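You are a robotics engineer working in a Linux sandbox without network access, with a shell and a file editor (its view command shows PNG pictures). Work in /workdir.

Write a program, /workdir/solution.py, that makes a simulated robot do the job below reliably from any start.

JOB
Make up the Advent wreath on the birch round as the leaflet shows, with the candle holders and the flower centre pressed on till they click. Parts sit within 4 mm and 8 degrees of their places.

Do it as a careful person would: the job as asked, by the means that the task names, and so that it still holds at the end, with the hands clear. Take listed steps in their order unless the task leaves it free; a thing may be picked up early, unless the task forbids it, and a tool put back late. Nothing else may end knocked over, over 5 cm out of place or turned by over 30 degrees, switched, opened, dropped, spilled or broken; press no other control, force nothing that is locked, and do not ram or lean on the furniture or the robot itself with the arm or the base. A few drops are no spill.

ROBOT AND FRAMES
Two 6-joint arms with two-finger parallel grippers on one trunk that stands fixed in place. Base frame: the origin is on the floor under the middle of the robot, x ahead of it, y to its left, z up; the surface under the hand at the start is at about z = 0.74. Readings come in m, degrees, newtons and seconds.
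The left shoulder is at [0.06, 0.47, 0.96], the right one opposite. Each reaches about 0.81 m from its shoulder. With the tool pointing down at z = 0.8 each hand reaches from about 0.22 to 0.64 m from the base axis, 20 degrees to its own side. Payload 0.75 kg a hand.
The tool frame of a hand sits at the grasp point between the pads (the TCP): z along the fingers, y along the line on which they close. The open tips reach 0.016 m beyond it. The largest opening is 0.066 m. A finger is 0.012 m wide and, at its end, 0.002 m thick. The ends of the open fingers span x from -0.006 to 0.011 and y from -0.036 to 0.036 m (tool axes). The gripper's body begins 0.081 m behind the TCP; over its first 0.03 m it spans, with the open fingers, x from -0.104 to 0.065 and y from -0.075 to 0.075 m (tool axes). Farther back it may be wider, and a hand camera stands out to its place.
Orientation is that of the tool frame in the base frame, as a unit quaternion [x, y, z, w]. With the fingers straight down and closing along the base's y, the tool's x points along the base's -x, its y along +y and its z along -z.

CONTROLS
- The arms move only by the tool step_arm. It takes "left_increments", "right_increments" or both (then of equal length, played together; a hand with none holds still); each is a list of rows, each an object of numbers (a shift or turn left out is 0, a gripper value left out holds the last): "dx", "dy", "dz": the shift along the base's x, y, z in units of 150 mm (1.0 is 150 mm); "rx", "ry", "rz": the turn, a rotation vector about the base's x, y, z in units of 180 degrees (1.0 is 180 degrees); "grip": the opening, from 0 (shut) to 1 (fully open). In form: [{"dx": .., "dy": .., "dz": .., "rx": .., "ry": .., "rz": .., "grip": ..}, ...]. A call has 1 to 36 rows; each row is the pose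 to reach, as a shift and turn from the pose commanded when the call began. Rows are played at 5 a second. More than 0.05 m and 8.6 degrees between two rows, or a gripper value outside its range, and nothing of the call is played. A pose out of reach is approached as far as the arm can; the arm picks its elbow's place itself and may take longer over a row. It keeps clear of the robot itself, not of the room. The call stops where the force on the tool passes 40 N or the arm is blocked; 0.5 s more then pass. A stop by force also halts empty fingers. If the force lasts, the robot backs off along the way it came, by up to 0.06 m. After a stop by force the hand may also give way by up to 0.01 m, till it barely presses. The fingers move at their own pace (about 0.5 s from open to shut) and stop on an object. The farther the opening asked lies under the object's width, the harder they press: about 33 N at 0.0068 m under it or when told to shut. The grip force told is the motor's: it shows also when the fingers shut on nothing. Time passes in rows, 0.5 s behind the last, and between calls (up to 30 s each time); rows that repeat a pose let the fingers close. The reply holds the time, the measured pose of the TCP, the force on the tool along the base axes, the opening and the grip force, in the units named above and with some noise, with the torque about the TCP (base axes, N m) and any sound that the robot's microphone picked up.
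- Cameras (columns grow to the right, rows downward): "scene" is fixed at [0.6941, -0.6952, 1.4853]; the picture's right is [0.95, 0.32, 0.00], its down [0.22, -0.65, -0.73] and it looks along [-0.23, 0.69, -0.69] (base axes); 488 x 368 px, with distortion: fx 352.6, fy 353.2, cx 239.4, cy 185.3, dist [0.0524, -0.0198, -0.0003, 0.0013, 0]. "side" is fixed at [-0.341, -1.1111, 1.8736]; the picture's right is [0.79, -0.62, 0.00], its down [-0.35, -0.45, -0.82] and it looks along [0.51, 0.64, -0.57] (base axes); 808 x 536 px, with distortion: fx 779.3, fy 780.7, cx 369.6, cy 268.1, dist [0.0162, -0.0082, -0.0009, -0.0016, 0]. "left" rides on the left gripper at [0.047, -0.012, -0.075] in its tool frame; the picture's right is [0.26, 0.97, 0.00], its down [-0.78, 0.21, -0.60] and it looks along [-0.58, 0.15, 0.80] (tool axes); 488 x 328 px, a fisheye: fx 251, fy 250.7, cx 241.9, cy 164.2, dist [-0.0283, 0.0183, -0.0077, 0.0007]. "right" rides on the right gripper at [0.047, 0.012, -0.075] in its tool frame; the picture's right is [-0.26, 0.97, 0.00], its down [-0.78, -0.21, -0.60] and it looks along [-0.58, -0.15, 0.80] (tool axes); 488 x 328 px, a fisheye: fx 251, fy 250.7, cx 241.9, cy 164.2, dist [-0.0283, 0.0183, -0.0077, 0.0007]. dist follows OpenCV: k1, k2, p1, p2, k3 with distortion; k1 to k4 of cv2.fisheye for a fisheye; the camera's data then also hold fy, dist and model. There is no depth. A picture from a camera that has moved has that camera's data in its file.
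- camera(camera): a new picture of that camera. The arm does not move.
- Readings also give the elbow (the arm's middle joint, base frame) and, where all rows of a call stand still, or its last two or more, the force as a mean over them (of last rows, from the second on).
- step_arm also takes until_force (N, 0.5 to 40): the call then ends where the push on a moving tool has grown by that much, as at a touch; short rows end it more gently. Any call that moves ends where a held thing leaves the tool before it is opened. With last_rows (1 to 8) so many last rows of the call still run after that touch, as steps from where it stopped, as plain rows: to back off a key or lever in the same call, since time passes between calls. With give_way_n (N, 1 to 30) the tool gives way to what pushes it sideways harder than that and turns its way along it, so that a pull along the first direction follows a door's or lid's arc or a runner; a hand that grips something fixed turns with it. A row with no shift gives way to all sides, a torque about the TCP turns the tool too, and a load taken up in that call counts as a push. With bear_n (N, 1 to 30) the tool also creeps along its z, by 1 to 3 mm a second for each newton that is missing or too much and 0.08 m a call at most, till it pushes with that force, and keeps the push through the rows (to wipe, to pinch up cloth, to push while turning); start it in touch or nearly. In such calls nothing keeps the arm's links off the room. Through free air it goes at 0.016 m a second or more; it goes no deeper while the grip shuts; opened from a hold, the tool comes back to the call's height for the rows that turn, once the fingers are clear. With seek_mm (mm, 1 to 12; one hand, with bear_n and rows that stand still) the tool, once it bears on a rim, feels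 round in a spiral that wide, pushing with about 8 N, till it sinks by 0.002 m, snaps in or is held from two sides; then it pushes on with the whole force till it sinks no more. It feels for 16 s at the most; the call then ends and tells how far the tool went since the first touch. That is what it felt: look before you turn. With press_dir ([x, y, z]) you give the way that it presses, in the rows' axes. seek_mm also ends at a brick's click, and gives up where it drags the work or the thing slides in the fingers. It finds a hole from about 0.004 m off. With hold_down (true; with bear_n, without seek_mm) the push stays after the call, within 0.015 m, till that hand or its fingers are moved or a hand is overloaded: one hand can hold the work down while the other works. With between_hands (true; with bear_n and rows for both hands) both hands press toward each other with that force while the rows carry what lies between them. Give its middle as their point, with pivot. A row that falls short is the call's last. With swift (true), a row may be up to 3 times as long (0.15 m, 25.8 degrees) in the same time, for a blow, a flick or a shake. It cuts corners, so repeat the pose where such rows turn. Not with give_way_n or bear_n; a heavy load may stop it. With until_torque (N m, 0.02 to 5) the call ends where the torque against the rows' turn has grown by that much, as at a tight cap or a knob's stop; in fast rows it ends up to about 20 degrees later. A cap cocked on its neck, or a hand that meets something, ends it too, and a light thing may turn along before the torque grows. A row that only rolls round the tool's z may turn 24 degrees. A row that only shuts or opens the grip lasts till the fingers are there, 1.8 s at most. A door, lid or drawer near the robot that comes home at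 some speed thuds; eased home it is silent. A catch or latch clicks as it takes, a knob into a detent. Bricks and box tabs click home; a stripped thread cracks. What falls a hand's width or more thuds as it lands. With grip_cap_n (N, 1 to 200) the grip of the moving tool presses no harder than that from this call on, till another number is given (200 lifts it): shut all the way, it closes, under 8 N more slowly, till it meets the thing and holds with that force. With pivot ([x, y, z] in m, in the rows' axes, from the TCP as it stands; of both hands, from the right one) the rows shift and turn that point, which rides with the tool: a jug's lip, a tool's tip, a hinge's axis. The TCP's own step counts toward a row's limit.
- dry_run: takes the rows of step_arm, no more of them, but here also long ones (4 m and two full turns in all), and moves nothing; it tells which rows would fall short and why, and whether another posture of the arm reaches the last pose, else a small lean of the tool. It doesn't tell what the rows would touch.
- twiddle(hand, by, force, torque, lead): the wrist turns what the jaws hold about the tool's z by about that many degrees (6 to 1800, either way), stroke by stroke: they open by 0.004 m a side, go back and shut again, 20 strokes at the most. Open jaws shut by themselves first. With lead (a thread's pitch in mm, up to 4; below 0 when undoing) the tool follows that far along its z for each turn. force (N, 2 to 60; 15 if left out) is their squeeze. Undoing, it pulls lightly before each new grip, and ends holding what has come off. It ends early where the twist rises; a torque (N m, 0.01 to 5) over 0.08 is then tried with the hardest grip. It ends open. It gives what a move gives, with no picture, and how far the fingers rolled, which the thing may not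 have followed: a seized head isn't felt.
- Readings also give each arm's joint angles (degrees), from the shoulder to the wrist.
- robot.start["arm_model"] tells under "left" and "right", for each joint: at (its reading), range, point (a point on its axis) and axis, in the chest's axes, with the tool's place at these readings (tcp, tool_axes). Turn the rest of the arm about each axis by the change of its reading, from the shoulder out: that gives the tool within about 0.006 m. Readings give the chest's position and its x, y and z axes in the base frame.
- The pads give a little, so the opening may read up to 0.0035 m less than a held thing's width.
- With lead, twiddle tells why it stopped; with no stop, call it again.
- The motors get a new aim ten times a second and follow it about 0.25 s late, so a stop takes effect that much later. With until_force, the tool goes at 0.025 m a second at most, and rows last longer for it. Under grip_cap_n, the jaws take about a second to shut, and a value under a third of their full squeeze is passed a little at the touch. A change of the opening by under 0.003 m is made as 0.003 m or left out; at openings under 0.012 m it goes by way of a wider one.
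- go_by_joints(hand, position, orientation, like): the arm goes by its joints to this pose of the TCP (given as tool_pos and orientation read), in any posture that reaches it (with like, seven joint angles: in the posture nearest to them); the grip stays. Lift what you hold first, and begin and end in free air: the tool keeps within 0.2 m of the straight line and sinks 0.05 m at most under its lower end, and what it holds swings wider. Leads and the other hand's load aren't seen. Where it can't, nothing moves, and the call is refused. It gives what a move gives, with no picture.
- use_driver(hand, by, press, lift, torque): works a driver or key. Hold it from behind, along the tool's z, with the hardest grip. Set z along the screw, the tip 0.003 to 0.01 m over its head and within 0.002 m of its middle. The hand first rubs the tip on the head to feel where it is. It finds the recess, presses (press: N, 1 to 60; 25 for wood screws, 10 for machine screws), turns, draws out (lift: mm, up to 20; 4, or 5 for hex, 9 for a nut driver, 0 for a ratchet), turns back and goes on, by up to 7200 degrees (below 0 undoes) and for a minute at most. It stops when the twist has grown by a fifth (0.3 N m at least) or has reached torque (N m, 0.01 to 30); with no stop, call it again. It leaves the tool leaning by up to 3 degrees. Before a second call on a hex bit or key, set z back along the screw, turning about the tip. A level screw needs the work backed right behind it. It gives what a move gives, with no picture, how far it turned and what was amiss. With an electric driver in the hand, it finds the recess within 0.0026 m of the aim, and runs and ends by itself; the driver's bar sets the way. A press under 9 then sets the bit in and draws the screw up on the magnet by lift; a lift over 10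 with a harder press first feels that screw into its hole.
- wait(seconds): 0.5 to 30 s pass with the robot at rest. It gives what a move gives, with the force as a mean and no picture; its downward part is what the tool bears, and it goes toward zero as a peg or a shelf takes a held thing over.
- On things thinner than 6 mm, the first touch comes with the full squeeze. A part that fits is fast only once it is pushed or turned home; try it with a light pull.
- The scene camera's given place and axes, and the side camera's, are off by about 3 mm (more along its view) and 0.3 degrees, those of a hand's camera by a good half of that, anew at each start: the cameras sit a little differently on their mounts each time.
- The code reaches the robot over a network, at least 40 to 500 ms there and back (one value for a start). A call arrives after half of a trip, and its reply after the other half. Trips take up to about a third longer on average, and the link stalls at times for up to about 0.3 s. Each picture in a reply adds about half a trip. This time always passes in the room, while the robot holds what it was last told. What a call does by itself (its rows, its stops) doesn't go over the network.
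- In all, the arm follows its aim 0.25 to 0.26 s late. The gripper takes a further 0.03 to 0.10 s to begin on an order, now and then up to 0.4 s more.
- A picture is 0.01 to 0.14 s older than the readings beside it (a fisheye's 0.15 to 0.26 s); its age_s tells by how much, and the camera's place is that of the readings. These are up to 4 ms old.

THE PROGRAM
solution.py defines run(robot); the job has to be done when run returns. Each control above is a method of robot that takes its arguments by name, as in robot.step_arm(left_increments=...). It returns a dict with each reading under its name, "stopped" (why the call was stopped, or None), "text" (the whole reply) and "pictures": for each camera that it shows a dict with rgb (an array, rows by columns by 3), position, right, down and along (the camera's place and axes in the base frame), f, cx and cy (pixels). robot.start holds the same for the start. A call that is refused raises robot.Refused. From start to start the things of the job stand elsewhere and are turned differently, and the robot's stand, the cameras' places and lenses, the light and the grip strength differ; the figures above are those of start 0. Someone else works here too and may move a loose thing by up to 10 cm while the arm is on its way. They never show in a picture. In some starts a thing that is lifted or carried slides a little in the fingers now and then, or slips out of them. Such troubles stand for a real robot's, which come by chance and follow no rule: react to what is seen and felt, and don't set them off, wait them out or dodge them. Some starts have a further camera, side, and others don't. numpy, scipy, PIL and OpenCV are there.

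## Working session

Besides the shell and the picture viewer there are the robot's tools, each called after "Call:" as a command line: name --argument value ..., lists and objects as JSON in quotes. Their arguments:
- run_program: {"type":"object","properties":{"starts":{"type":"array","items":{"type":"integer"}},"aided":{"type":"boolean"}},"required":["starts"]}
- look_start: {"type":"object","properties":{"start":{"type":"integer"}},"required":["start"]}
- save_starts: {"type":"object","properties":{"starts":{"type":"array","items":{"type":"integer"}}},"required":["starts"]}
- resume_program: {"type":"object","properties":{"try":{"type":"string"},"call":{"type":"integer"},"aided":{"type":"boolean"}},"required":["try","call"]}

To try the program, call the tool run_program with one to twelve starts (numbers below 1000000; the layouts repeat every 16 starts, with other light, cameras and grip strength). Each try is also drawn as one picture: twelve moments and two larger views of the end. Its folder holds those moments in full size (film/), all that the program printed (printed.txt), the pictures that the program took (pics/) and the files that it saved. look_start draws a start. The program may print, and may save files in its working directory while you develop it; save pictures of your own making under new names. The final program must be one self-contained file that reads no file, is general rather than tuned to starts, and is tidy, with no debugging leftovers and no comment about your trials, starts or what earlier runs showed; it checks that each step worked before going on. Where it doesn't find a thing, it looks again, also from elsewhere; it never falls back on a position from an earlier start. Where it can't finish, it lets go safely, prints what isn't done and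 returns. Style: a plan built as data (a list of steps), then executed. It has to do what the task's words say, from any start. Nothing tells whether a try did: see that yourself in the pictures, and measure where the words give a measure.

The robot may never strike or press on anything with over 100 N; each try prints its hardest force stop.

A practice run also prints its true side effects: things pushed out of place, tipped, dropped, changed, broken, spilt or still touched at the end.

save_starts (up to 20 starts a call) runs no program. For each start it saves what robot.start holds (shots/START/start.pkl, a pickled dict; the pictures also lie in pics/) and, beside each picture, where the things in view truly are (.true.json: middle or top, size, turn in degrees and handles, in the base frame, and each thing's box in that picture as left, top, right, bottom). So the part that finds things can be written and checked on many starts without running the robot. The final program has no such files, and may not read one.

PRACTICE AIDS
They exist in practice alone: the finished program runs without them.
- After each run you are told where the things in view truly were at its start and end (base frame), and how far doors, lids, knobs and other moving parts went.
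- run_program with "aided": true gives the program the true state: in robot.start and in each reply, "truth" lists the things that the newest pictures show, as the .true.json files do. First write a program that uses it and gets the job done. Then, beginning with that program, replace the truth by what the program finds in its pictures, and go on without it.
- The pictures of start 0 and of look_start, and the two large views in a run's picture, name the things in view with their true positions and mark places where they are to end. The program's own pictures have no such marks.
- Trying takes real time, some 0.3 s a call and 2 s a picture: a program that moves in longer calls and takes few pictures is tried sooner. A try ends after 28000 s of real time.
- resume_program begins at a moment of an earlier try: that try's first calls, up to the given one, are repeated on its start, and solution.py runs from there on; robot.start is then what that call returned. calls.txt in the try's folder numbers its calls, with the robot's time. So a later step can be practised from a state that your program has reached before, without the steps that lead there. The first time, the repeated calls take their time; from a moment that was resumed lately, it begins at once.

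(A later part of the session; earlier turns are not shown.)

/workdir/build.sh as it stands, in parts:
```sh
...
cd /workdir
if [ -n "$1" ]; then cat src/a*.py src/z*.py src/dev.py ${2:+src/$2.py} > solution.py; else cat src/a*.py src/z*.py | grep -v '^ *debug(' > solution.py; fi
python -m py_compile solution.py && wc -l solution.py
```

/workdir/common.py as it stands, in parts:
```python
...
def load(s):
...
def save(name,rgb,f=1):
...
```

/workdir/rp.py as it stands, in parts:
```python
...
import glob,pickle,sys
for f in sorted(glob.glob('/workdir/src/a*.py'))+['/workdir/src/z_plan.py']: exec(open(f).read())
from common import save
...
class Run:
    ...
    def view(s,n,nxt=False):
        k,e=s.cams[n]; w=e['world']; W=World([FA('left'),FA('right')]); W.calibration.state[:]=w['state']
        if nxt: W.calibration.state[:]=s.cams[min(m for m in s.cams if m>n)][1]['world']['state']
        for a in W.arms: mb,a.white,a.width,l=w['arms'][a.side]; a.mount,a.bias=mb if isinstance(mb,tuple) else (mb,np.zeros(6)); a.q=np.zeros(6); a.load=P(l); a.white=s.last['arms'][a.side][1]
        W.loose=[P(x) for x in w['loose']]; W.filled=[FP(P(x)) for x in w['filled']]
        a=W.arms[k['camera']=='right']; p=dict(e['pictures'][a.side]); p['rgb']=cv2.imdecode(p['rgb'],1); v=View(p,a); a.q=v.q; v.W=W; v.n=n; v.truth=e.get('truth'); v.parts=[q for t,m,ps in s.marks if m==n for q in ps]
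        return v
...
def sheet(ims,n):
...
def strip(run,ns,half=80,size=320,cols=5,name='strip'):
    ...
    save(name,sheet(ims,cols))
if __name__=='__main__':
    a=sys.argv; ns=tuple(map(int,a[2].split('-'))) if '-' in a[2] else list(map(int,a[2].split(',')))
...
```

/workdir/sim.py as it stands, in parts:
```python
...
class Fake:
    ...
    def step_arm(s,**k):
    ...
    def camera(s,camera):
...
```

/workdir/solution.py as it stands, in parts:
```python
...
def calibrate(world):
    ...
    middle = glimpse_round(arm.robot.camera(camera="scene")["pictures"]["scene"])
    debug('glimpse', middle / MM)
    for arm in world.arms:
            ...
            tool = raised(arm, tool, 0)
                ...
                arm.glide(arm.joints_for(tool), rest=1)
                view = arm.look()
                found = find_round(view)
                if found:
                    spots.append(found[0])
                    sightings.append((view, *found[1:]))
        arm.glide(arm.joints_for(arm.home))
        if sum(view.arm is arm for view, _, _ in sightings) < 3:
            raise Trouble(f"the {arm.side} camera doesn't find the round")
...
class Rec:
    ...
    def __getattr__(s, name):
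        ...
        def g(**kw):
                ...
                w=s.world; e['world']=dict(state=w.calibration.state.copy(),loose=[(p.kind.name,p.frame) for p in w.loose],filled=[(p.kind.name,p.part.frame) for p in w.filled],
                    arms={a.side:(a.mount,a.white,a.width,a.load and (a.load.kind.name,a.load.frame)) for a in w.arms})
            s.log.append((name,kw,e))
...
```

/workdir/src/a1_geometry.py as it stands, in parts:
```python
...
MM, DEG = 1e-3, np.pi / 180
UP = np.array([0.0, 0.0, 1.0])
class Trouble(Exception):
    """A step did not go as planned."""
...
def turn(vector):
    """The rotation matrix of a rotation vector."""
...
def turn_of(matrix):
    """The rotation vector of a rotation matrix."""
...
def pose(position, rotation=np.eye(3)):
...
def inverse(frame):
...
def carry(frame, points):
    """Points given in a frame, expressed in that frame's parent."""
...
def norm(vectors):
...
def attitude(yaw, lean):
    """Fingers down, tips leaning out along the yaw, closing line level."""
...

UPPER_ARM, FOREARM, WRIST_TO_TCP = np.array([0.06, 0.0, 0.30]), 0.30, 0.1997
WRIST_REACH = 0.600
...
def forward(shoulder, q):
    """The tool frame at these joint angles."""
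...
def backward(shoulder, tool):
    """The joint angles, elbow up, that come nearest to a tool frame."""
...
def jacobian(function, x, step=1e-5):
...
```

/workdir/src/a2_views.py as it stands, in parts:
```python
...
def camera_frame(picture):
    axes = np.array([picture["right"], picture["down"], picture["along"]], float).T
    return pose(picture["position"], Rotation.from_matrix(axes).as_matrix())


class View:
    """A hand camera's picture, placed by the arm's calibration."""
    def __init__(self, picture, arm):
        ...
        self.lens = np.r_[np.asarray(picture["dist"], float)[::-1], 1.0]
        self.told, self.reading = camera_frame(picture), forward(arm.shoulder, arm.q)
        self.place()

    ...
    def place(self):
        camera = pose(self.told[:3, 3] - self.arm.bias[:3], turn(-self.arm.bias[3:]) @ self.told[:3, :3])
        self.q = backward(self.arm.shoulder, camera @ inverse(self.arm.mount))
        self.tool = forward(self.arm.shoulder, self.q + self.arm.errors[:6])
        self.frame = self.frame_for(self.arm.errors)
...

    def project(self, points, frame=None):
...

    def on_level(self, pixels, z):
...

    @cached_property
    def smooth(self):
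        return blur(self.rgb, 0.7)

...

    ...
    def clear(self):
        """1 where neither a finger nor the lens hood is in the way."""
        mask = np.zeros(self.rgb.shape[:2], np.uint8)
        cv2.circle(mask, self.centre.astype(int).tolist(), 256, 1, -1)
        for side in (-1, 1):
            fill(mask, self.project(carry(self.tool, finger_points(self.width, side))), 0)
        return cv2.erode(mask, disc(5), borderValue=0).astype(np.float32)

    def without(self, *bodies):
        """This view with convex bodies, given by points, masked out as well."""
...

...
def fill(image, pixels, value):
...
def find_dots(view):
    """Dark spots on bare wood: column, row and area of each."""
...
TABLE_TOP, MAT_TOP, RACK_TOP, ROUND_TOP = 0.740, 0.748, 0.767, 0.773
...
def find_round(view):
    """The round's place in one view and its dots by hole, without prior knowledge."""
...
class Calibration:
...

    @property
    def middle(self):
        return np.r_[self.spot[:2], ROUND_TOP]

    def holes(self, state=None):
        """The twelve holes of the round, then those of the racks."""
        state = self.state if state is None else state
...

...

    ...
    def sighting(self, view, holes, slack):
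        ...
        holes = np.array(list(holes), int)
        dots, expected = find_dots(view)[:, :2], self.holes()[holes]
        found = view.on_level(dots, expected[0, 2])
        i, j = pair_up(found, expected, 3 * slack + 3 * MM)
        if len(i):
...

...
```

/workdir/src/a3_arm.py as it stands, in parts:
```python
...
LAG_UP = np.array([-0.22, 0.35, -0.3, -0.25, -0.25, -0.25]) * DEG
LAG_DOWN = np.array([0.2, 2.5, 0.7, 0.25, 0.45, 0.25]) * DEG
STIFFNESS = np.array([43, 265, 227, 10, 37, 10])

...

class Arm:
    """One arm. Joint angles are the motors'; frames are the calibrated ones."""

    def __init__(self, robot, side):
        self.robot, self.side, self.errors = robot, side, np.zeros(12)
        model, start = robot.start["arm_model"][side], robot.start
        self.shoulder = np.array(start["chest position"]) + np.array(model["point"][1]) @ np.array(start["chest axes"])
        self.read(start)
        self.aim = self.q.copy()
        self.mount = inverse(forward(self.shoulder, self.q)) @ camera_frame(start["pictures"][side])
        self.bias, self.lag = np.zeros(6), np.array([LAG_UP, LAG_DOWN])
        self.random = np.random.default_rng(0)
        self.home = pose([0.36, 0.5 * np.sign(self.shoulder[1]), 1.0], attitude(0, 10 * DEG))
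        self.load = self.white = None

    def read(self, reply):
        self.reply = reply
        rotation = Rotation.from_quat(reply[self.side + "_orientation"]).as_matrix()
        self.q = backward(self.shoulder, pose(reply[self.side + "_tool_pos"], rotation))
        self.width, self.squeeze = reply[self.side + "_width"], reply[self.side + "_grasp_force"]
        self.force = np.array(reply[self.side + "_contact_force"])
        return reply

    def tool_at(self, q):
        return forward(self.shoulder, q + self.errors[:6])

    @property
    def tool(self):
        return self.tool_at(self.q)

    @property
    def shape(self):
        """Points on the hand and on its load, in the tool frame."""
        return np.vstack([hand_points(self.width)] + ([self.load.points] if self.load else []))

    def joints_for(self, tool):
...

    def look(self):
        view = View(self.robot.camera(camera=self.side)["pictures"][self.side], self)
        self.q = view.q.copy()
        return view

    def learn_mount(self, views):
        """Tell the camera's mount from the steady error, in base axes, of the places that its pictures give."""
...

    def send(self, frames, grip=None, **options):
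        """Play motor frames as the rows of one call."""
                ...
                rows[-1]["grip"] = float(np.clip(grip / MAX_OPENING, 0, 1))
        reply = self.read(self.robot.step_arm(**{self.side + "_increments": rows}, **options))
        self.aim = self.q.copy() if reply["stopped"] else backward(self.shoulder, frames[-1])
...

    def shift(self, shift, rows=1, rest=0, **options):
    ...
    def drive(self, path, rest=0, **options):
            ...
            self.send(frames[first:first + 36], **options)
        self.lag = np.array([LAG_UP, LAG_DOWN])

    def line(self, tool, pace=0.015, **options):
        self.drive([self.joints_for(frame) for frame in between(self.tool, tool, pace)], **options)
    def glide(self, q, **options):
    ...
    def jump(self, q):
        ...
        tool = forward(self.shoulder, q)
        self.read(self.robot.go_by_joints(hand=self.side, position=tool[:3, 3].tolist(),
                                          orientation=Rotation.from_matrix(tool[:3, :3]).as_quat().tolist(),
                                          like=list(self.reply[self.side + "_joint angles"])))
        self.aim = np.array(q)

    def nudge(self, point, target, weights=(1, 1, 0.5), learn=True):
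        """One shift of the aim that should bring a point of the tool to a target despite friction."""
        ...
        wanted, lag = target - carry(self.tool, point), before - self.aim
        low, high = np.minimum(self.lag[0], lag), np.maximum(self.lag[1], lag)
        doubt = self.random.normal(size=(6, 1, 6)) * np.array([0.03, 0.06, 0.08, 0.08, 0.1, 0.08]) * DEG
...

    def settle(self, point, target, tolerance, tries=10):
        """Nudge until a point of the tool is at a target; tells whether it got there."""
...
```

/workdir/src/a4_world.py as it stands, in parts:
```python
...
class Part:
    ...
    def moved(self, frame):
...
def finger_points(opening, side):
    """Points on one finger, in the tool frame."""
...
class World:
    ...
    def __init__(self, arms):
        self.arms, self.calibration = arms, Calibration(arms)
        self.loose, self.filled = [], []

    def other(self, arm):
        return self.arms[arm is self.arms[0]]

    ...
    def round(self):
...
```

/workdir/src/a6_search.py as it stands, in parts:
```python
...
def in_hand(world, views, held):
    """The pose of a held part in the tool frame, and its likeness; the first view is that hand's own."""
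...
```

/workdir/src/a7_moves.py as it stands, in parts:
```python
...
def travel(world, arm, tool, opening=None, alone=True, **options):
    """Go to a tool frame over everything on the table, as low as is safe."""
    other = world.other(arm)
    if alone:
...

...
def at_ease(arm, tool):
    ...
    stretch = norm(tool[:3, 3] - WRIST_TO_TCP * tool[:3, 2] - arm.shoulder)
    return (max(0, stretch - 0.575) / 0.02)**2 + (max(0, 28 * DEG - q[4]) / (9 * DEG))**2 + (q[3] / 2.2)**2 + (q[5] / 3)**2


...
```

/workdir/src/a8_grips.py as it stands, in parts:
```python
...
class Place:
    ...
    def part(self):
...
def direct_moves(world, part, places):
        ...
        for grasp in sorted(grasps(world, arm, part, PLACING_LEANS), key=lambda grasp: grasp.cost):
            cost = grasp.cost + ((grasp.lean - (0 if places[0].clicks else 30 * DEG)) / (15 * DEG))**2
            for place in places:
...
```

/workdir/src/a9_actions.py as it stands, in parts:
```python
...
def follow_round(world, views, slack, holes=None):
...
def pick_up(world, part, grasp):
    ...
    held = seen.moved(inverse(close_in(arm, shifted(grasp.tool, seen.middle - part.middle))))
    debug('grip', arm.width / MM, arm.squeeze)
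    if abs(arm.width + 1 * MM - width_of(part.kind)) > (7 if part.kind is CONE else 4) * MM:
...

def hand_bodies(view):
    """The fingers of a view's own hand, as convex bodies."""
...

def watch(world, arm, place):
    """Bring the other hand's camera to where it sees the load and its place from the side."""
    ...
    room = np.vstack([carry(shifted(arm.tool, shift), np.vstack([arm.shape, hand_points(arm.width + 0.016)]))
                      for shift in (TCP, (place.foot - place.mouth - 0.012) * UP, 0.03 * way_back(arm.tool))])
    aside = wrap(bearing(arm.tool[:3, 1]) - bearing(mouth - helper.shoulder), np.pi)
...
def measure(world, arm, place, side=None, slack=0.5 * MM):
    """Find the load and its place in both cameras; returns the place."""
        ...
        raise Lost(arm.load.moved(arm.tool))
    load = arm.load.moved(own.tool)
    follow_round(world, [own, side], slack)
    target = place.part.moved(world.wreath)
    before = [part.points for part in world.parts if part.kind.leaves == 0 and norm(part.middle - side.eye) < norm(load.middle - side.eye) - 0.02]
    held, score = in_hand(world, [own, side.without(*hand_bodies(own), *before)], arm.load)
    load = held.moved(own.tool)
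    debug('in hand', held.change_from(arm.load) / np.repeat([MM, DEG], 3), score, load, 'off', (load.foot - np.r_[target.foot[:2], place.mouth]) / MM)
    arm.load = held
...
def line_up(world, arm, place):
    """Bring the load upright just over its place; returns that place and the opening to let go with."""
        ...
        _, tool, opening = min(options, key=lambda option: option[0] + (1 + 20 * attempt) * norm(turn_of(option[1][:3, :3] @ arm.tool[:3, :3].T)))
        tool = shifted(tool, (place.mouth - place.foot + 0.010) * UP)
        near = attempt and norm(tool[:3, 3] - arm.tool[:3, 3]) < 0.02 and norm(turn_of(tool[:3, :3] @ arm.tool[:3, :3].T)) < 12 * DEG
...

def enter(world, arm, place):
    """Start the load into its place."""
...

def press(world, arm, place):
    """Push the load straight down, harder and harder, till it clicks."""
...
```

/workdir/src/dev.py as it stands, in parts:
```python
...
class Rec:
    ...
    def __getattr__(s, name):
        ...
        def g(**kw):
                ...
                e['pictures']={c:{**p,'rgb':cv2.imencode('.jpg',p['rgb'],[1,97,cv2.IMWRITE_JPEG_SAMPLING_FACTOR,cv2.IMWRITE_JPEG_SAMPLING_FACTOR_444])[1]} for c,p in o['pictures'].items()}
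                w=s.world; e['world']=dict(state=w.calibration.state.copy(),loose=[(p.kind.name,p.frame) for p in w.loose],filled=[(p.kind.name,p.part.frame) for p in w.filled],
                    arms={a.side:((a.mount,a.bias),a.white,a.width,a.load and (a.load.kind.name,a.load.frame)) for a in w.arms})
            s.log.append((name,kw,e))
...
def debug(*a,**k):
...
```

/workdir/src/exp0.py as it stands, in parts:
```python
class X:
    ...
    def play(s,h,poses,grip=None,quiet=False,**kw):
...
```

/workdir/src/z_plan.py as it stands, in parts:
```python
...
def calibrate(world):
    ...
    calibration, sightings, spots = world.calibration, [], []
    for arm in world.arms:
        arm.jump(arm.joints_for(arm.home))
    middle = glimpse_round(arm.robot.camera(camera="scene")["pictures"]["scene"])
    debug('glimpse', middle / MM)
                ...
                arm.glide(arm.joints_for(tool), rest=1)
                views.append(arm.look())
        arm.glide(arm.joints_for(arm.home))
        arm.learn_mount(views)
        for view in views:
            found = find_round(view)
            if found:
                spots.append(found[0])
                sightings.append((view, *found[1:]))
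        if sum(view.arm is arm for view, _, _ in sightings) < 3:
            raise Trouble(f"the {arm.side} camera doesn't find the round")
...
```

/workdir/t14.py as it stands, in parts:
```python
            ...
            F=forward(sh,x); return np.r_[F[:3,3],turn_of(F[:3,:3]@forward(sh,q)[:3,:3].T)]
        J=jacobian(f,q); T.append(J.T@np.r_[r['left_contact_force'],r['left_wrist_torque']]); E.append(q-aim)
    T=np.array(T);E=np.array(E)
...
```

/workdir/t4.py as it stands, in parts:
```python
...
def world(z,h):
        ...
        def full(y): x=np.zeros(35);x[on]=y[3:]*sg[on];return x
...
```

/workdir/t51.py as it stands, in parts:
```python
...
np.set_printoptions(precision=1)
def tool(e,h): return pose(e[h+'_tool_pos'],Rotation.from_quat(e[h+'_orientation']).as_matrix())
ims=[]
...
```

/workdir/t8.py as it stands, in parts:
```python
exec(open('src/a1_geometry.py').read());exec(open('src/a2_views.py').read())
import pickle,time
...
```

View /workdir/v/a.png

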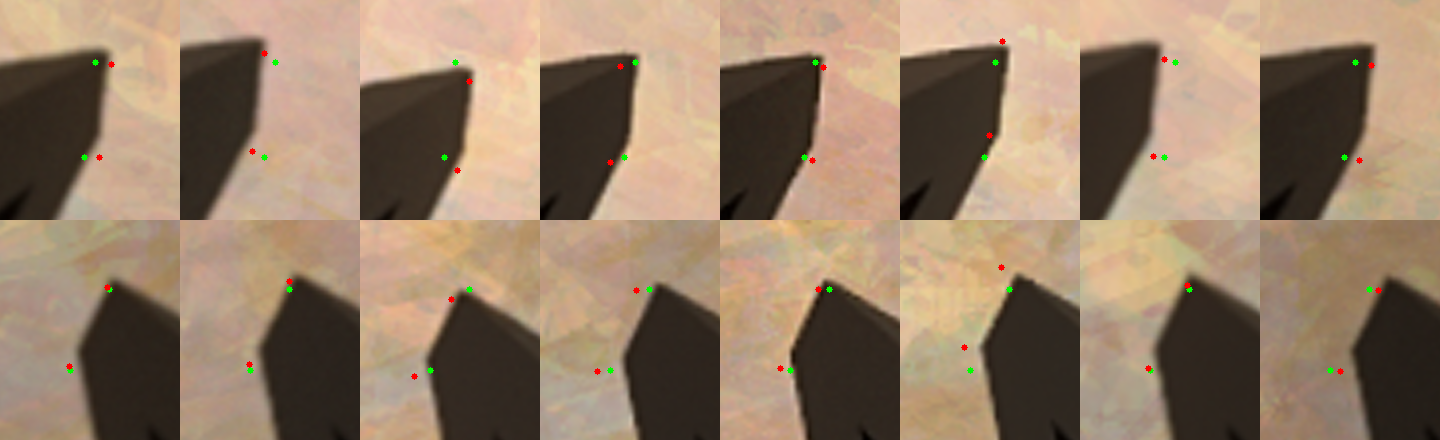

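```bash
cd /workdir; python dl.py 012_start14 100-236 close_in,pre-grasp,grip,inspect,lower,hover,in,blocked | head -20; cat > t52.py <<'E'
from rp import *
R=Run(sys.argv[1]); ims=[]
for n in map(int,sys.argv[2].split(',')):
    v=R.view(n,True); im=v.rgb.copy(); H=v.W.calibration.holes()[:12]
    for u in v.project(H): cv2.circle(im,tuple(np.round(u*8).astype(int).tolist()),6,(0,80,255),-1,cv2.LINE_AA,3)
    for d in find_dots(v): cv2.circle(im,tuple(np.round(d[:2]).astype(int).tolist()),9,(0,255,0),1)
    im=np.ascontiguousarray(im[::-1,::-1]); cv2.putText(im,str(n),(2,14),0,.5,(255,255,0),1); ims.append(im)
save('a',sheet(ims,3))
E
python t52.py 012_start14 108,109,182,183,192,193
```

```text
100 holes [[3, 8, 2, 9], [0, 11, 10]] 0.10 [482.3 54.6 0.7]
109 holes [[8, 3, 2, 9], [6, 0, 11, 10]] 0.19 [482.7 54.3 0.5]
119 holes [[8, 3, 9], [6, 0, 11, 10]] 0.17 [483. 54.2 0.5]
126 holes [[8, 2, 9], [6, 0, 11, 10]] 0.16 [482.7 54.2 0.4]
126 TROUBLE no way to set the green leaf whorl in as it is held
168 MOVE candle holder 9 left 35.00 7.68
183 holes [[8, 11, 10], [8, 6, 5, 9, 3]] 0.18 [481.8 54.3 0.8]
186 holes [[8, 9, 10, 11], [6, 8, 5, 9, 3]] 0.53 [481.9 54.2 0.8]
193 holes [[8, 9, 10, 11], [6, 8, 5, 9, 3]] 0.23 [481.8 54.3 0.8]
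200 holes [[8, 9, 10, 11], [8, 6, 5, 3]] 0.26 [482.2 53.8 0.8]
205 holes [[8, 9, 10, 11], [8, 6, 5, 9, 3]] 0.19 [482.1 53.7 0.8]
214 holes [[8, 10, 11], [8, 6, 5, 9, 3]] 0.32 [482.5 53.6 0.8]
220 holes [[9, 10, 11], [7, 8, 5, 9]] 0.43 [482.4 53.6 0.7]
226 holes [[9, 10, 11], [7, 8, 5, 9]] 0.38 [482.4 53.4 0.8]
235 holes [[9, 10, 11], [7, 8, 5, 9]] 0.49 [483. 52.8 0.8]
```

View /workdir/v/a.png

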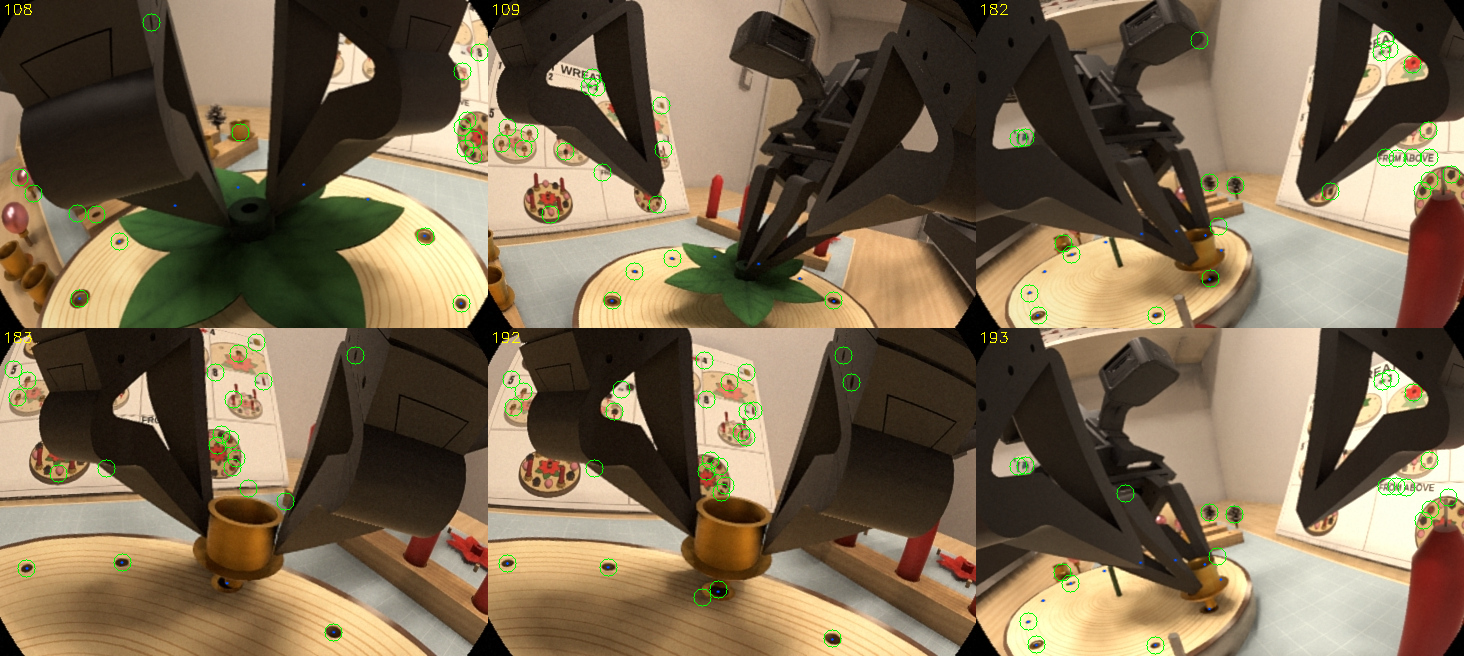

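```bash
cd /workdir; cat > plant.py <<'E'
from rp import *
def tool(e,h): return pose(e[h+'_tool_pos'],Rotation.from_quat(e[h+'_orientation']).as_matrix())
def steps(run):
    R=Run(run); out=[]; SH={h:np.array([.0599,.4701 if h=='left' else -.4699,.96]) for h in ('left','right')}; aim={}; q={}; tag={}
    for n,k,e in R.L:
        if n=='mark':
            if out and out[-1]['n']==e['n']: out[-1].setdefault('tag',k.strip())
            continue
        if n=='camera': continue
        for h in SH:
            qn=backward(SH[h],tool(e,h))
            if n=='go_by_joints' and k['hand']==h: aim[h]=pose(k['position'],Rotation.from_quat(k['orientation']).as_matrix())
            if h+'_increments' in k and h in aim:
                rows=k[h+'_increments']; r=rows[-1]; sp=np.array([r['rx'],r['ry'],r['rz']])*np.pi; sh=np.array([r['dx'],r['dy'],r['dz']])*.15
                new=pose(aim[h][:3,3]+sh,turn(sp)@aim[h][:3,:3])
                out.append(dict(n=e['n'],h=h,a0=backward(SH[h],aim[h]),a1=backward(SH[h],new),q0=q[h],q1=qn,rot=norm(sp),sh=sh,rows=len(rows),z=e[h+'_tool_pos'][2],t=e['time'],F=np.array(e[h+'_contact_force']),T=np.array(e[h+'_wrist_torque']),S=SH[h],w=e[h+'_width']))
                aim[h]=tool(e,h) if e['stopped'] else new
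            q[h]=qn
    return out
def scatter(panels,name='a',size=(480,300),cols=3):
    ims=[]
    for title,x,y,xr,yr,*c in panels:
        im=np.full((size[1],size[0],3),255,np.uint8); X=lambda v:int((v-xr[0])/(xr[1]-xr[0])*size[0]); Y=lambda v:int((yr[1]-v)/(yr[1]-yr[0])*size[1])
        for g in np.arange(np.ceil(xr[0]*2),xr[1]*2)/2: cv2.line(im,(X(g),0),(X(g),size[1]),(120,)*3 if g==0 else (200,)*3 if g%1==0 else (235,)*3)
        for g in np.arange(np.ceil(yr[0]*2),yr[1]*2)/2: cv2.line(im,(0,Y(g)),(size[0],Y(g)),(120,)*3 if g==0 else (200,)*3 if g%1==0 else (235,)*3)
        for i,(a,b) in enumerate(zip(x,y)): cv2.circle(im,(X(a),Y(b)),2,[(200,0,0),(0,0,200),(0,150,0),(200,150,0),(0,0,0),(180,0,180)][int(c[0][i])%6 if c else 0],-1)
        cv2.putText(im,title,(4,14),0,.5,(0,0,0),1); cv2.rectangle(im,(0,0),size,(0,0,0)); ims.append(im)
    save(name,sheet(ims,cols))
if __name__=='__main__':
    D=[s for r in sys.argv[1:] for s in steps(r) if s['rot']<1e-6 and s.get('tag') not in('lower','drag','press') and s['rows']<=3]
    print(len(D)); g=lambda k:np.array([d[k] for d in D])
    dem=(g('a1')-g('q0'))/DEG; mv=(g('q1')-g('q0'))/DEG
    scatter([('joint %d: demand (aim1-q0) vs move'%(j+1),dem[:,j],mv[:,j],(-4,2) if j==1 else (-2.5,2.5),(-1.6,1.6),g('h')=='right') for j in range(6)])
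E
python plant.py 012_start14 012_start13 011_start14 011_start0
```

```text
1348
```

View /workdir/v/a.png

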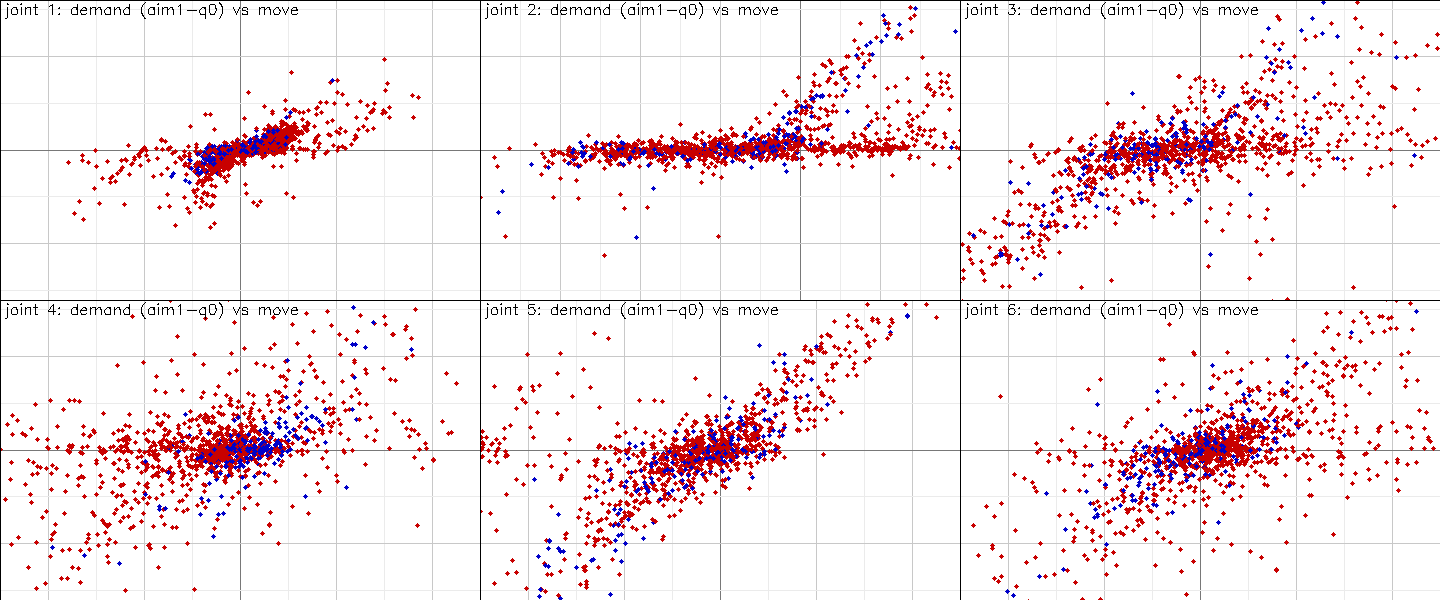

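```bash
cd /workdir; cat > t53.py <<'E'
from plant import *
np.set_printoptions(precision=3)
R=Run('012_start14')
for h in ('left','right'):
    S=np.array([.0599,.4701 if h=='left' else -.4699,.96]); E=[e for n,k,e in R.calls.values() if n!='camera']
    Q=np.array([backward(S,tool(e,h)) for e in E])/DEG; J=np.delete(np.array([e[h+'_joint angles'] for e in E]),2,1)
    for j in range(6):
        p=np.polyfit(J[:,j],Q[:,j],1); sg=np.sign(p[0]); r=Q[:,j]-sg*J[:,j]; print(h,j,p,'off %.3f sd %.3f'%(np.median(r),1.48*np.median(np.abs(r-np.median(r)))))
st=pickle.load(open('shots/14/start.pkl','rb')); print({k:np.round(v,4).tolist() for k,v in st['arm_model']['left'].items()})
E
python t53.py
```

```text
left 0 [-1.    -0.013] off -0.003 sd 0.042
left 1 [ 1.    -0.061] off -0.061 sd 0.049
left 2 [  1.    -89.926] off -89.926 sd 0.090
left 3 [-1.001  0.003] off 0.015 sd 0.103
left 4 [ 1.    -0.025] off -0.034 sd 0.097
left 5 [-1.001 -0.048] off -0.062 sd 0.112
right 0 [ 1.    -0.013] off -0.009 sd 0.028
right 1 [ 1.    -0.069] off -0.073 sd 0.051
right 2 [  1.    -89.889] off -89.889 sd 0.065
right 3 [ 1.002 -0.04 ] off 0.024 sd 0.118
right 4 [ 1.    -0.032] off -0.051 sd 0.088
right 5 [1.001 0.091] off 0.033 sd 0.123Traceback (most recent call last):
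  File "/workdir/t53.py", line 9, in <module>
    st=pickle.load(open('shots/14/start.pkl','rb')); print({k:np.round(v,4).tolist() for k,v in st['arm_model']['left'].items()})
                                                              ~~~~~~~~^^^^^
    return _wrapfunc(a, 'round', decimals=decimals, out=out)
    return _wrapit(obj, method, *args, **kwds)
    result = getattr(arr, method)(*args, **kwds)
numpy._core._exceptions._UFuncOutputCastingError: Cannot cast ufunc 'multiply' output from dtype('float64') to dtype('bool') with casting rule 'same_kind'
```

```bash
cd /workdir; sed -i 's/np.array(\[0.06, 0.0, 0.30\])/np.array([0.05955, 0.0, 0.30])/' src/a1_geometry.py; python - <<'E'
s=open('/workdir/plant.py').read()
s=s.replace("qn=backward(SH[h],tool(e,h))","m=-1 if h=='left' else 1; qn=(np.delete(e[h+'_joint angles'],2)*[m,1,1,m,1,m]-[0,0,90,0,0,0])*DEG")
s=s.replace("s['rows']<=3]","s['rows']<=3 and np.abs(s['a0']-s['q0'])[3]<1.5*DEG and norm(s['sh'])>0]").replace("g('h')=='right')","g('t')*0+np.array([r for r in RI]))")
s=s.replace("    print(len(D));","    RI=np.cumsum([0]+[b['n']<a['n'] for a,b in zip(D,D[1:])]); print(len(D));")
open('/workdir/plant.py','w').write(s)
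E
sed -i '/^st=/d' t53.py; python t53.py | head -6; python plant.py 012_start14 012_start13 011_start14 011_start0
```

```text
left 0 [-1.    -0.013] off -0.003 sd 0.042
left 1 [1.    0.013] off 0.032 sd 0.052
left 2 [  1.001 -90.094] off -90.040 sd 0.093
left 3 [-1.001  0.002] off 0.014 sd 0.100
left 4 [ 1.    -0.013] off -0.014 sd 0.091
left 5 [-1.    -0.047] off -0.053 sd 0.112
1113
```

View /workdir/v/a.png

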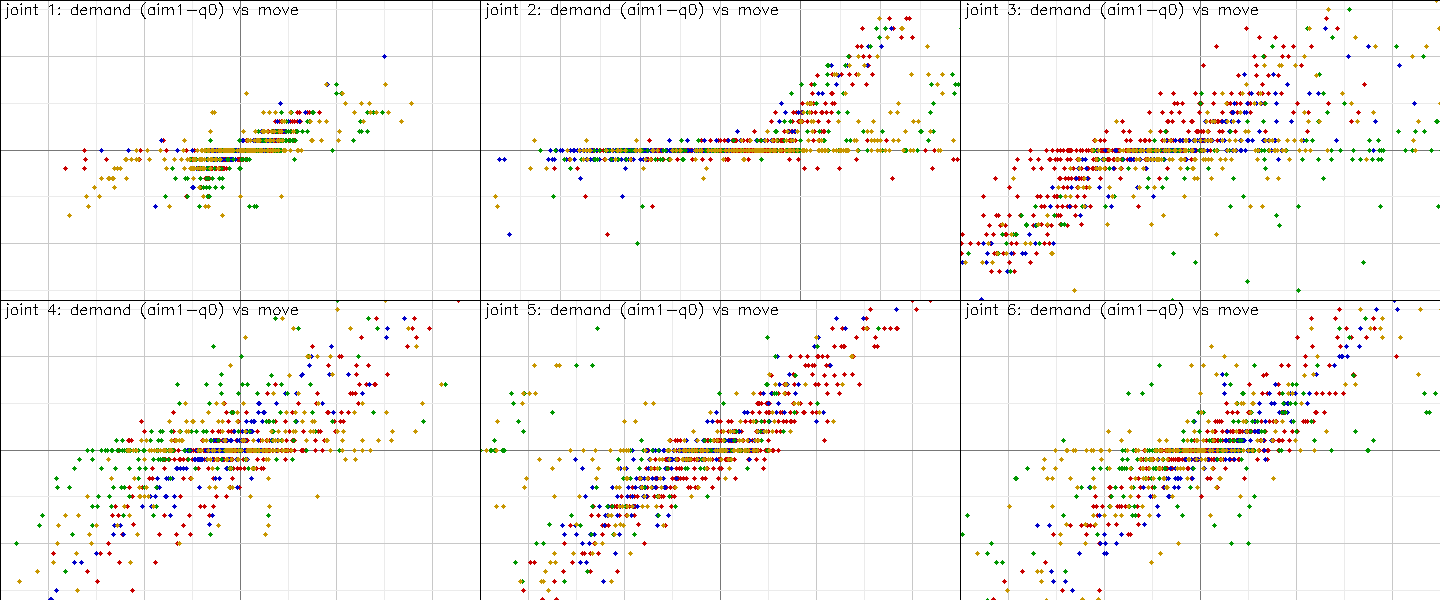

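```bash
cd /workdir; sed -i 's/np.array(\[0.05955, 0.0, 0.30\])/np.array([0.0597, 0.0, 0.30])/' src/a1_geometry.py; cat > t54.py <<'E'
from plant import *
def strain(S,q,F,T):
    f0=forward(S,q); J=jacobian(lambda q:np.r_[forward(S,q)[:3,3],turn_of(forward(S,q)[:3,:3]@f0[:3,:3].T)],q)
    return -J.T@np.r_[F,T]/STIFFNESS
D=[]
for i,r in enumerate(sys.argv[1:]):
    A=steps(r)
    for a,b in zip(A,A[1:]):
        if a['h']==b['h'] and b['rot']<1e-6 and b['rows']<=3 and norm(b['sh'])>0 and b.get('tag') not in('lower','drag','press') and a.get('tag') not in('lower','drag','press'):
            b['s0']=strain(a['S'],a['q1'],a['F'],a['T']); b['s1']=strain(b['S'],b['q1'],b['F'],b['T']); b['i']=i; D.append(b)
g=lambda k:np.array([d[k] for d in D]); mv=(g('q1')-g('q0'))/DEG; dem=(g('s0')+g('a1')-g('a0'))/DEG
print(len(D),'consistency',np.round(1.48*np.median(np.abs((g('s1')-g('s0'))/DEG-((g('a1')-g('a0'))/DEG-mv)),0),2))
jit=np.random.uniform(-.04,.04,mv.shape)
scatter([('joint %d: strain+daim vs move'%(j+1),dem[:,j],(mv+jit)[:,j],(-2.5,2.5),(-1.6,1.6),g('i')) for j in range(6)])
E
python t54.py 012_start14 012_start13 011_start14 011_start0
```

```text
1182 consistency [0.8 0.4 0.2 0.8 1.6 0.4]
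```

View /workdir/v/a.png

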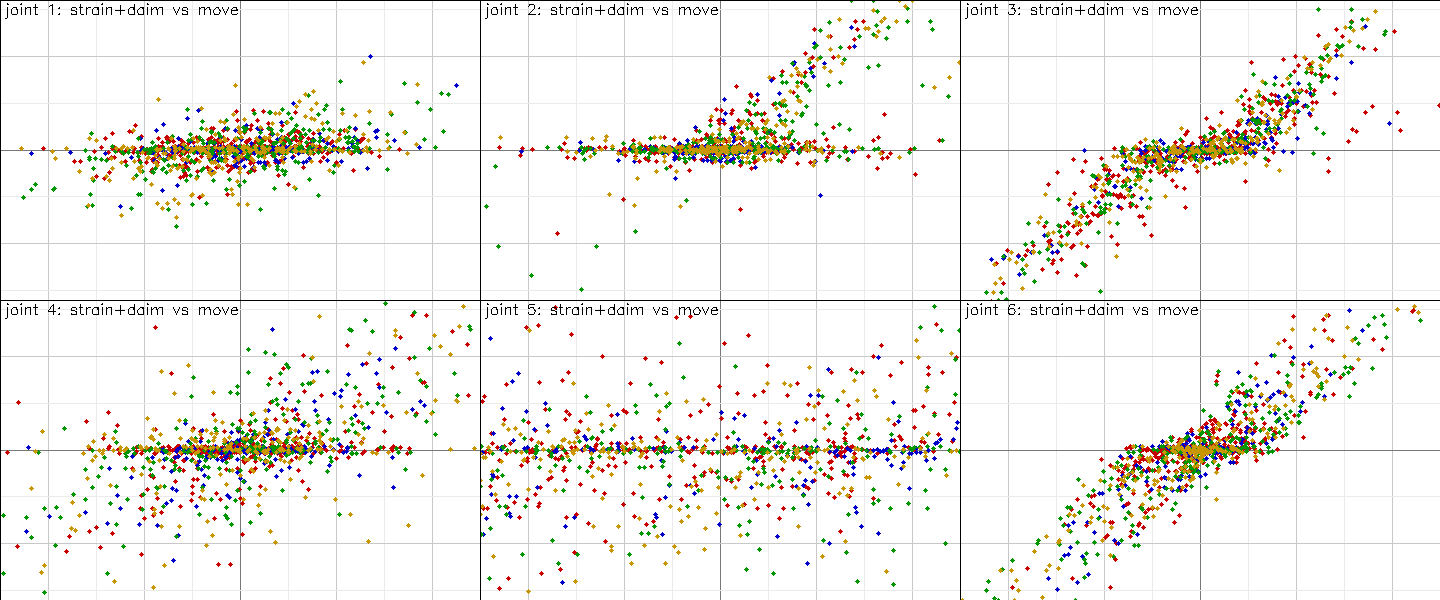

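```bash
cd /workdir
cat > ed.py <<'E'
def sub(f,a,b,c=1):
    f='/workdir/'+f; s=open(f).read(); assert a in s,(f,a); open(f,'w').write(s.replace(a,b,c))
def cut(f,a,b,new=''):
    f='/workdir/'+f; s=open(f).read(); i=s.index(a); j=s.index(b,i+1) if b else len(s); open(f,'w').write(s[:i]+new+s[j:])
E
python - <<'E'
from ed import *
sub('src/a2_views.py','''        self.told, self.reading = camera_frame(picture), forward(arm.shoulder, arm.q)
''','''        self.q = arm.q
''')
cut('src/a2_views.py','        camera = pose(self.told','        self.tool = forward')
cut('src/a3_arm.py','    def learn_mount','    def send(')
sub('src/z_plan.py','''    for arm in world.arms:
        views = []
''','''    for arm in world.arms:
''')
sub('src/z_plan.py','''                views.append(arm.look())
        arm.glide(arm.joints_for(arm.home))
        arm.learn_mount(views)
        for view in views:
            found = find_round(view)
            if found:
                spots.append(found[0])
                sightings.append((view, *found[1:]))
''','''                view = arm.look()
                found = find_round(view)
                if found:
                    spots.append(found[0])
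                    sightings.append((view, *found[1:]))
        arm.glide(arm.joints_for(arm.home))
''')
cut('src/a3_arm.py','class Arm:','    def tool_at','''class Arm:
    """One arm. Joint angles are the motors'; frames are the calibrated ones."""

    def __init__(self, robot, side):
        self.robot, self.side, self.errors = robot, side, np.zeros(12)
        model, start = robot.start["arm_model"][side], robot.start
        self.shoulder = np.array(start["chest position"]) + np.array(model["point"][1]) @ np.array(start["chest axes"])
        self.read(start)
        self.aim = self.q.copy()
        self.mount = inverse(forward(self.shoulder, self.q)) @ camera_frame(start["pictures"][side])
        self.random = np.random.default_rng(0)
        self.home = pose([0.36, 0.5 * np.sign(self.shoulder[1]), 1.0], attitude(0, 10 * DEG))
        self.load = self.white = self.other = self.play = None

    def read(self, reply):
        """Take a reply in; the joint angles are refined by the tool's pose, which is told more finely."""
        mirror = -np.sign(self.shoulder[1])
        q = (np.delete(reply[self.side + "_joint angles"], 2) * [mirror, 1, 1, mirror, 1, mirror] - [0, 0, 90, 0, 0, 0]) * DEG
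        told = pose(reply[self.side + "_tool_pos"], Rotation.from_quat(reply[self.side + "_orientation"]).as_matrix())

        def misfit(angles):
            tool = forward(self.shoulder, angles)
            return np.r_[(tool - told)[:3, 3] / (0.1 * MM), turn_of(tool[:3, :3] @ told[:3, :3].T) / (0.05 * DEG), (angles - q) / (0.04 * DEG)]

        self.q = q - np.linalg.lstsq(jacobian(misfit, q), misfit(q), rcond=None)[0]
        self.width, self.force = reply[self.side + "_width"], np.array(reply[self.side + "_contact_force"])
        self.reply = reply

    def order(self, control, **arguments):
        reply = getattr(self.robot, control)(**arguments)
        self.read(reply)
        self.other.read(reply)
        return reply

''')
cut('src/a3_arm.py','    def look(self)','    def send(','''    def look(self):
        return View(self.robot.camera(camera=self.side)["pictures"][self.side], self)

''')
sub('src/a3_arm.py','self.read(self.robot.step_arm(**{self.side + "_increments": rows}, **options))','self.order("step_arm", **{self.side + "_increments": rows}, **options)')
cut('src/a3_arm.py','        self.read(self.robot.go_by_joints','        self.aim = np.array(q)','''        self.order("go_by_joints", hand=self.side, position=tool[:3, 3].tolist(), like=list(self.reply[self.side + "_joint angles"]),
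                   orientation=Rotation.from_matrix(tool[:3, :3]).as_quat().tolist())
''')
sub('src/a3_arm.py','''        self.lag = np.array([LAG_UP, LAG_DOWN])

    def line''','''        self.play = Play(self.random, self.q - self.aim)

    def line''')
sub('src/a3_arm.py','class Arm:','''class Play:
    """Guesses at the two ends of each joint's dead band, sharpened by how the joint answers small moves."""

    def __init__(self, random, lag):
        self.random = random
        self.ends = np.array([LAG_UP, LAG_DOWN])[:, None] + random.normal(size=(400, 6)) * PLAY_DOUBT
        self.ends += random.normal(size=self.ends.shape) * (LAG_DOWN - LAG_UP) / 7
        self.learn(lag, np.zeros(6))

    def moves(self, lag, guesses=None):
        """How far the joints would move from these lags behind their aims, by each guess."""
        low, high = self.ends[:, :guesses]
        return np.clip(lag[..., None, :], low, high) - lag[..., None, :]

    def learn(self, lag, moved):
        odds = (1 + ((self.moves(lag) - moved) / (0.15 * DEG))**2)**-3
        for joint, chance in enumerate((odds / odds.sum(0)).T):
            self.ends[:, :, joint] = self.ends[:, self.random.choice(len(chance), len(chance), p=chance), joint]
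        self.ends += self.random.normal(size=self.ends.shape) * 0.04 * DEG


class Arm:''')
sub('src/a3_arm.py','STIFFNESS =','PLAY_DOUBT = np.array([0.1, 0.2, 0.3, 0.4, 0.3, 0.3]) * DEG\nSTIFFNESS =')
cut('src/a3_arm.py','        low, high = np.minimum(self.lag[0]','    def settle','''        best, slip = wanted, self.random.normal(size=(16, 6)) * 0.05 * DEG
        for spread in (12 * MM, 5 * MM, 2 * MM, 0.7 * MM):
            shifts = np.vstack([best, best + self.random.normal(size=(1000, 3)) * spread])
            moves = self.play.moves(lag - shifts @ aiming.T, 16)
            misses = ((moves + slip * np.tanh(moves / (0.1 * DEG))) @ moving.T - wanted) * weights
            best = shifts[np.argmin(np.mean(np.sum(misses**2, -1), 1) + 0.001 * np.sum(shifts**2, -1))]
        debug('nudge', best / MM, 'want', wanted / MM, 'exp', self.play.moves(lag - aiming @ best).mean(0) @ moving.T / MM, (self.play.moves(lag - aiming @ best).mean(0) / DEG).round(2).tolist())
        self.shift(best, rows=int(norm(best) / 0.012) + 1, rest=1)
        debug('   got', moving @ (self.q - before) / MM, ((self.q - before) / DEG).round(2).tolist())
        if learn:
            self.play.learn(before - self.aim, self.q - before)
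        return carry(self.tool, point) - target

''')
cut('src/a4_world.py','    def other(self','    def without')
sub('src/a4_world.py','''        self.loose, self.filled = [], []
''','''        self.loose, self.filled = [], []
        arms[0].other, arms[1].other = arms[1], arms[0]
''')
import re
for f in ('src/a7_moves.py','src/a9_actions.py'):
    s=open(f).read(); open(f,'w').write(s.replace('world.other(arm)','arm.other'))
sub('src/a9_actions.py',"debug('grip', arm.width / MM, arm.squeeze)","debug('grip', arm.width / MM)")
sub('src/a2_views.py','''        dots, expected = find_dots(view)[:, :2], self.holes()[holes]
''','''        dots, expected = find_dots(view), self.holes()[holes]
        room = cv2.distanceTransform(view.clear.astype(np.uint8), cv2.DIST_L2, 3)
        dots = dots[room[dots[:, 1].astype(int), dots[:, 0].astype(int)] > 1 + 0.6 * np.sqrt(dots[:, 2]), :2]
''')
sub('src/a2_views.py','''        found = view.on_level(dots, expected[0, 2])
''','''        found = view.on_level(dots, expected[0, 2] if len(holes) else ROUND_TOP)
''')
sub('src/a2_views.py','''        mask = np.zeros(self.rgb.shape[:2], np.uint8)
        cv2.circle(mask, self.centre.astype(int).tolist(), 256, 1, -1)
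        for side in (-1, 1):
            fill(mask, self.project(carry(self.tool, finger_points(self.width, side))), 0)
''','''        mask = np.zeros(self.rgb.shape[:2], np.uint8)
        cv2.circle(mask, self.centre.astype(int).tolist(), 256, 1, -1)
        for finger in self.fingers:
            fill(mask, self.project(finger), 0)
''')
sub('src/a2_views.py','''    @cached_property
    def clear(self):''','''    @property
    def fingers(self):
        return [carry(self.tool, finger_points(self.width, side)) for side in (-1, 1)]

    @cached_property
    def clear(self):''')
cut('src/a9_actions.py','def hand_bodies','def watch')
cut('src/a9_actions.py','    load = arm.load.moved(own.tool)\n    follow_round','    load = held.moved(own.tool)','''    load = arm.load.moved(own.tool)
    hiding = [load.points + shift * UP for shift in (0, -1.5 * MM)]
    follow_round(world, [own.without(*hiding), side.without(*own.fingers, *hiding)], slack)
    own, side, target = own.place(), side.place(), place.part.moved(world.wreath)
    before = [part.points for part in world.parts if part.kind.leaves == 0 and norm(part.middle - side.eye) < norm(load.middle - side.eye) - 0.02]
    held, score = in_hand(world, [own, side.without(*own.fingers, *before)], arm.load)
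''')
sub('src/a9_actions.py','(place.mouth - place.foot + 0.010) * UP)','(place.mouth - place.foot + 0.014) * UP)')
sub('src/a9_actions.py','(place.foot - place.mouth - 0.012) * UP','(place.foot - place.mouth - 0.016) * UP')
cut('src/a9_actions.py','def enter(','def press(','''def peck(arm, mouth):
    """Try to start the load's foot into a mouth, pushing only a little; tells how deep it seems to be."""
    foot = arm.load.foot
    for _ in range(3):
        arm.settle(foot, mouth + 2 * MM * UP, [0.4 * MM, 0.4 * MM, 1.3 * MM], 12)
        debug('hover', (carry(arm.tool, foot) - mouth) / MM)
        for _ in range(5):
            height = (carry(arm.tool, foot) - mouth)[2]
            miss = arm.nudge(foot, mouth + max(height - 2.5 * MM, -3 * MM) * UP, (1, 1, 0.25), height > 2 * MM)
            off = carry(arm.tool, foot) - mouth
            debug('  peck', off / MM)
            if off[2] < -1.5 * MM or (height < 0.7 * MM and off[2] > height - 0.4 * MM):
                return -off[2]
            if norm(off[:2]) > 0.9 * MM and off[2] > -0.5 * MM:
                break
    return -off[2]


def enter(world, arm, place):
    """Start the load into its place."""
    target, opening = line_up(world, arm, place)
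    mouth = np.r_[target.foot[:2], place.mouth]
    arm.settle(arm.load.foot, mouth + 7 * MM * UP, [1.5 * MM, 1.5 * MM, 2 * MM], 4)
    for _ in range(8):
        peck(arm, mouth)
        mouth[:2] = measure(world, arm, place).foot[:2]
        if carry(arm.tool, arm.load.foot)[2] < place.mouth - 1.3 * MM:
            return place.part.moved(world.wreath), opening
        debug('blocked')
        arm.nudge(arm.load.foot, carry(arm.tool, arm.load.foot) + 4 * MM * UP, learn=False)
        if arm.load.moved(arm.tool).tilt > 5 * DEG:
            target, opening = line_up(world, arm, place)
            mouth[:2] = target.foot[:2]
    raise Trouble(f"the {place.kind.name} won't go in")


''')
sub('src/a7_moves.py','(max(0, stretch - 0.575) / 0.02)**2','(max(0, stretch - 0.555) / 0.025)**2')
sub('src/a8_grips.py','(0 if places[0].clicks else 30 * DEG)) / (15 * DEG)','(10 if places[0].clicks else 35) * DEG) / (20 * DEG)')
sub('src/dev.py',"((a.mount,a.bias),a.white,","(a.mount,a.white,")
sub('src/dev.py',"e['world']=dict(","e['q']={a.side:a.q for a in w.arms}; e['world']=dict(")
sub('rp.py',"a.mount,a.bias=mb if isinstance(mb,tuple) else (mb,np.zeros(6)); a.q=np.zeros(6);","a.mount=mb; a.q=e['q'][a.side] if 'q' in e else backward(a.shoulder,camera_frame(e['pictures'][k['camera']])@inverse(mb));")
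E
cat > src/e8.py <<'E'
PLAN=PLAN[:4]+[PLAN[5],(*PLAN[6][:2],*PLAN[6][2:5]),(*PLAN[7][:2],*PLAN[7][2:4]),(*PLAN[8][:2],*PLAN[8][2:4])]
E
./build.sh dev e8
```

```text
1717 solution.py
```

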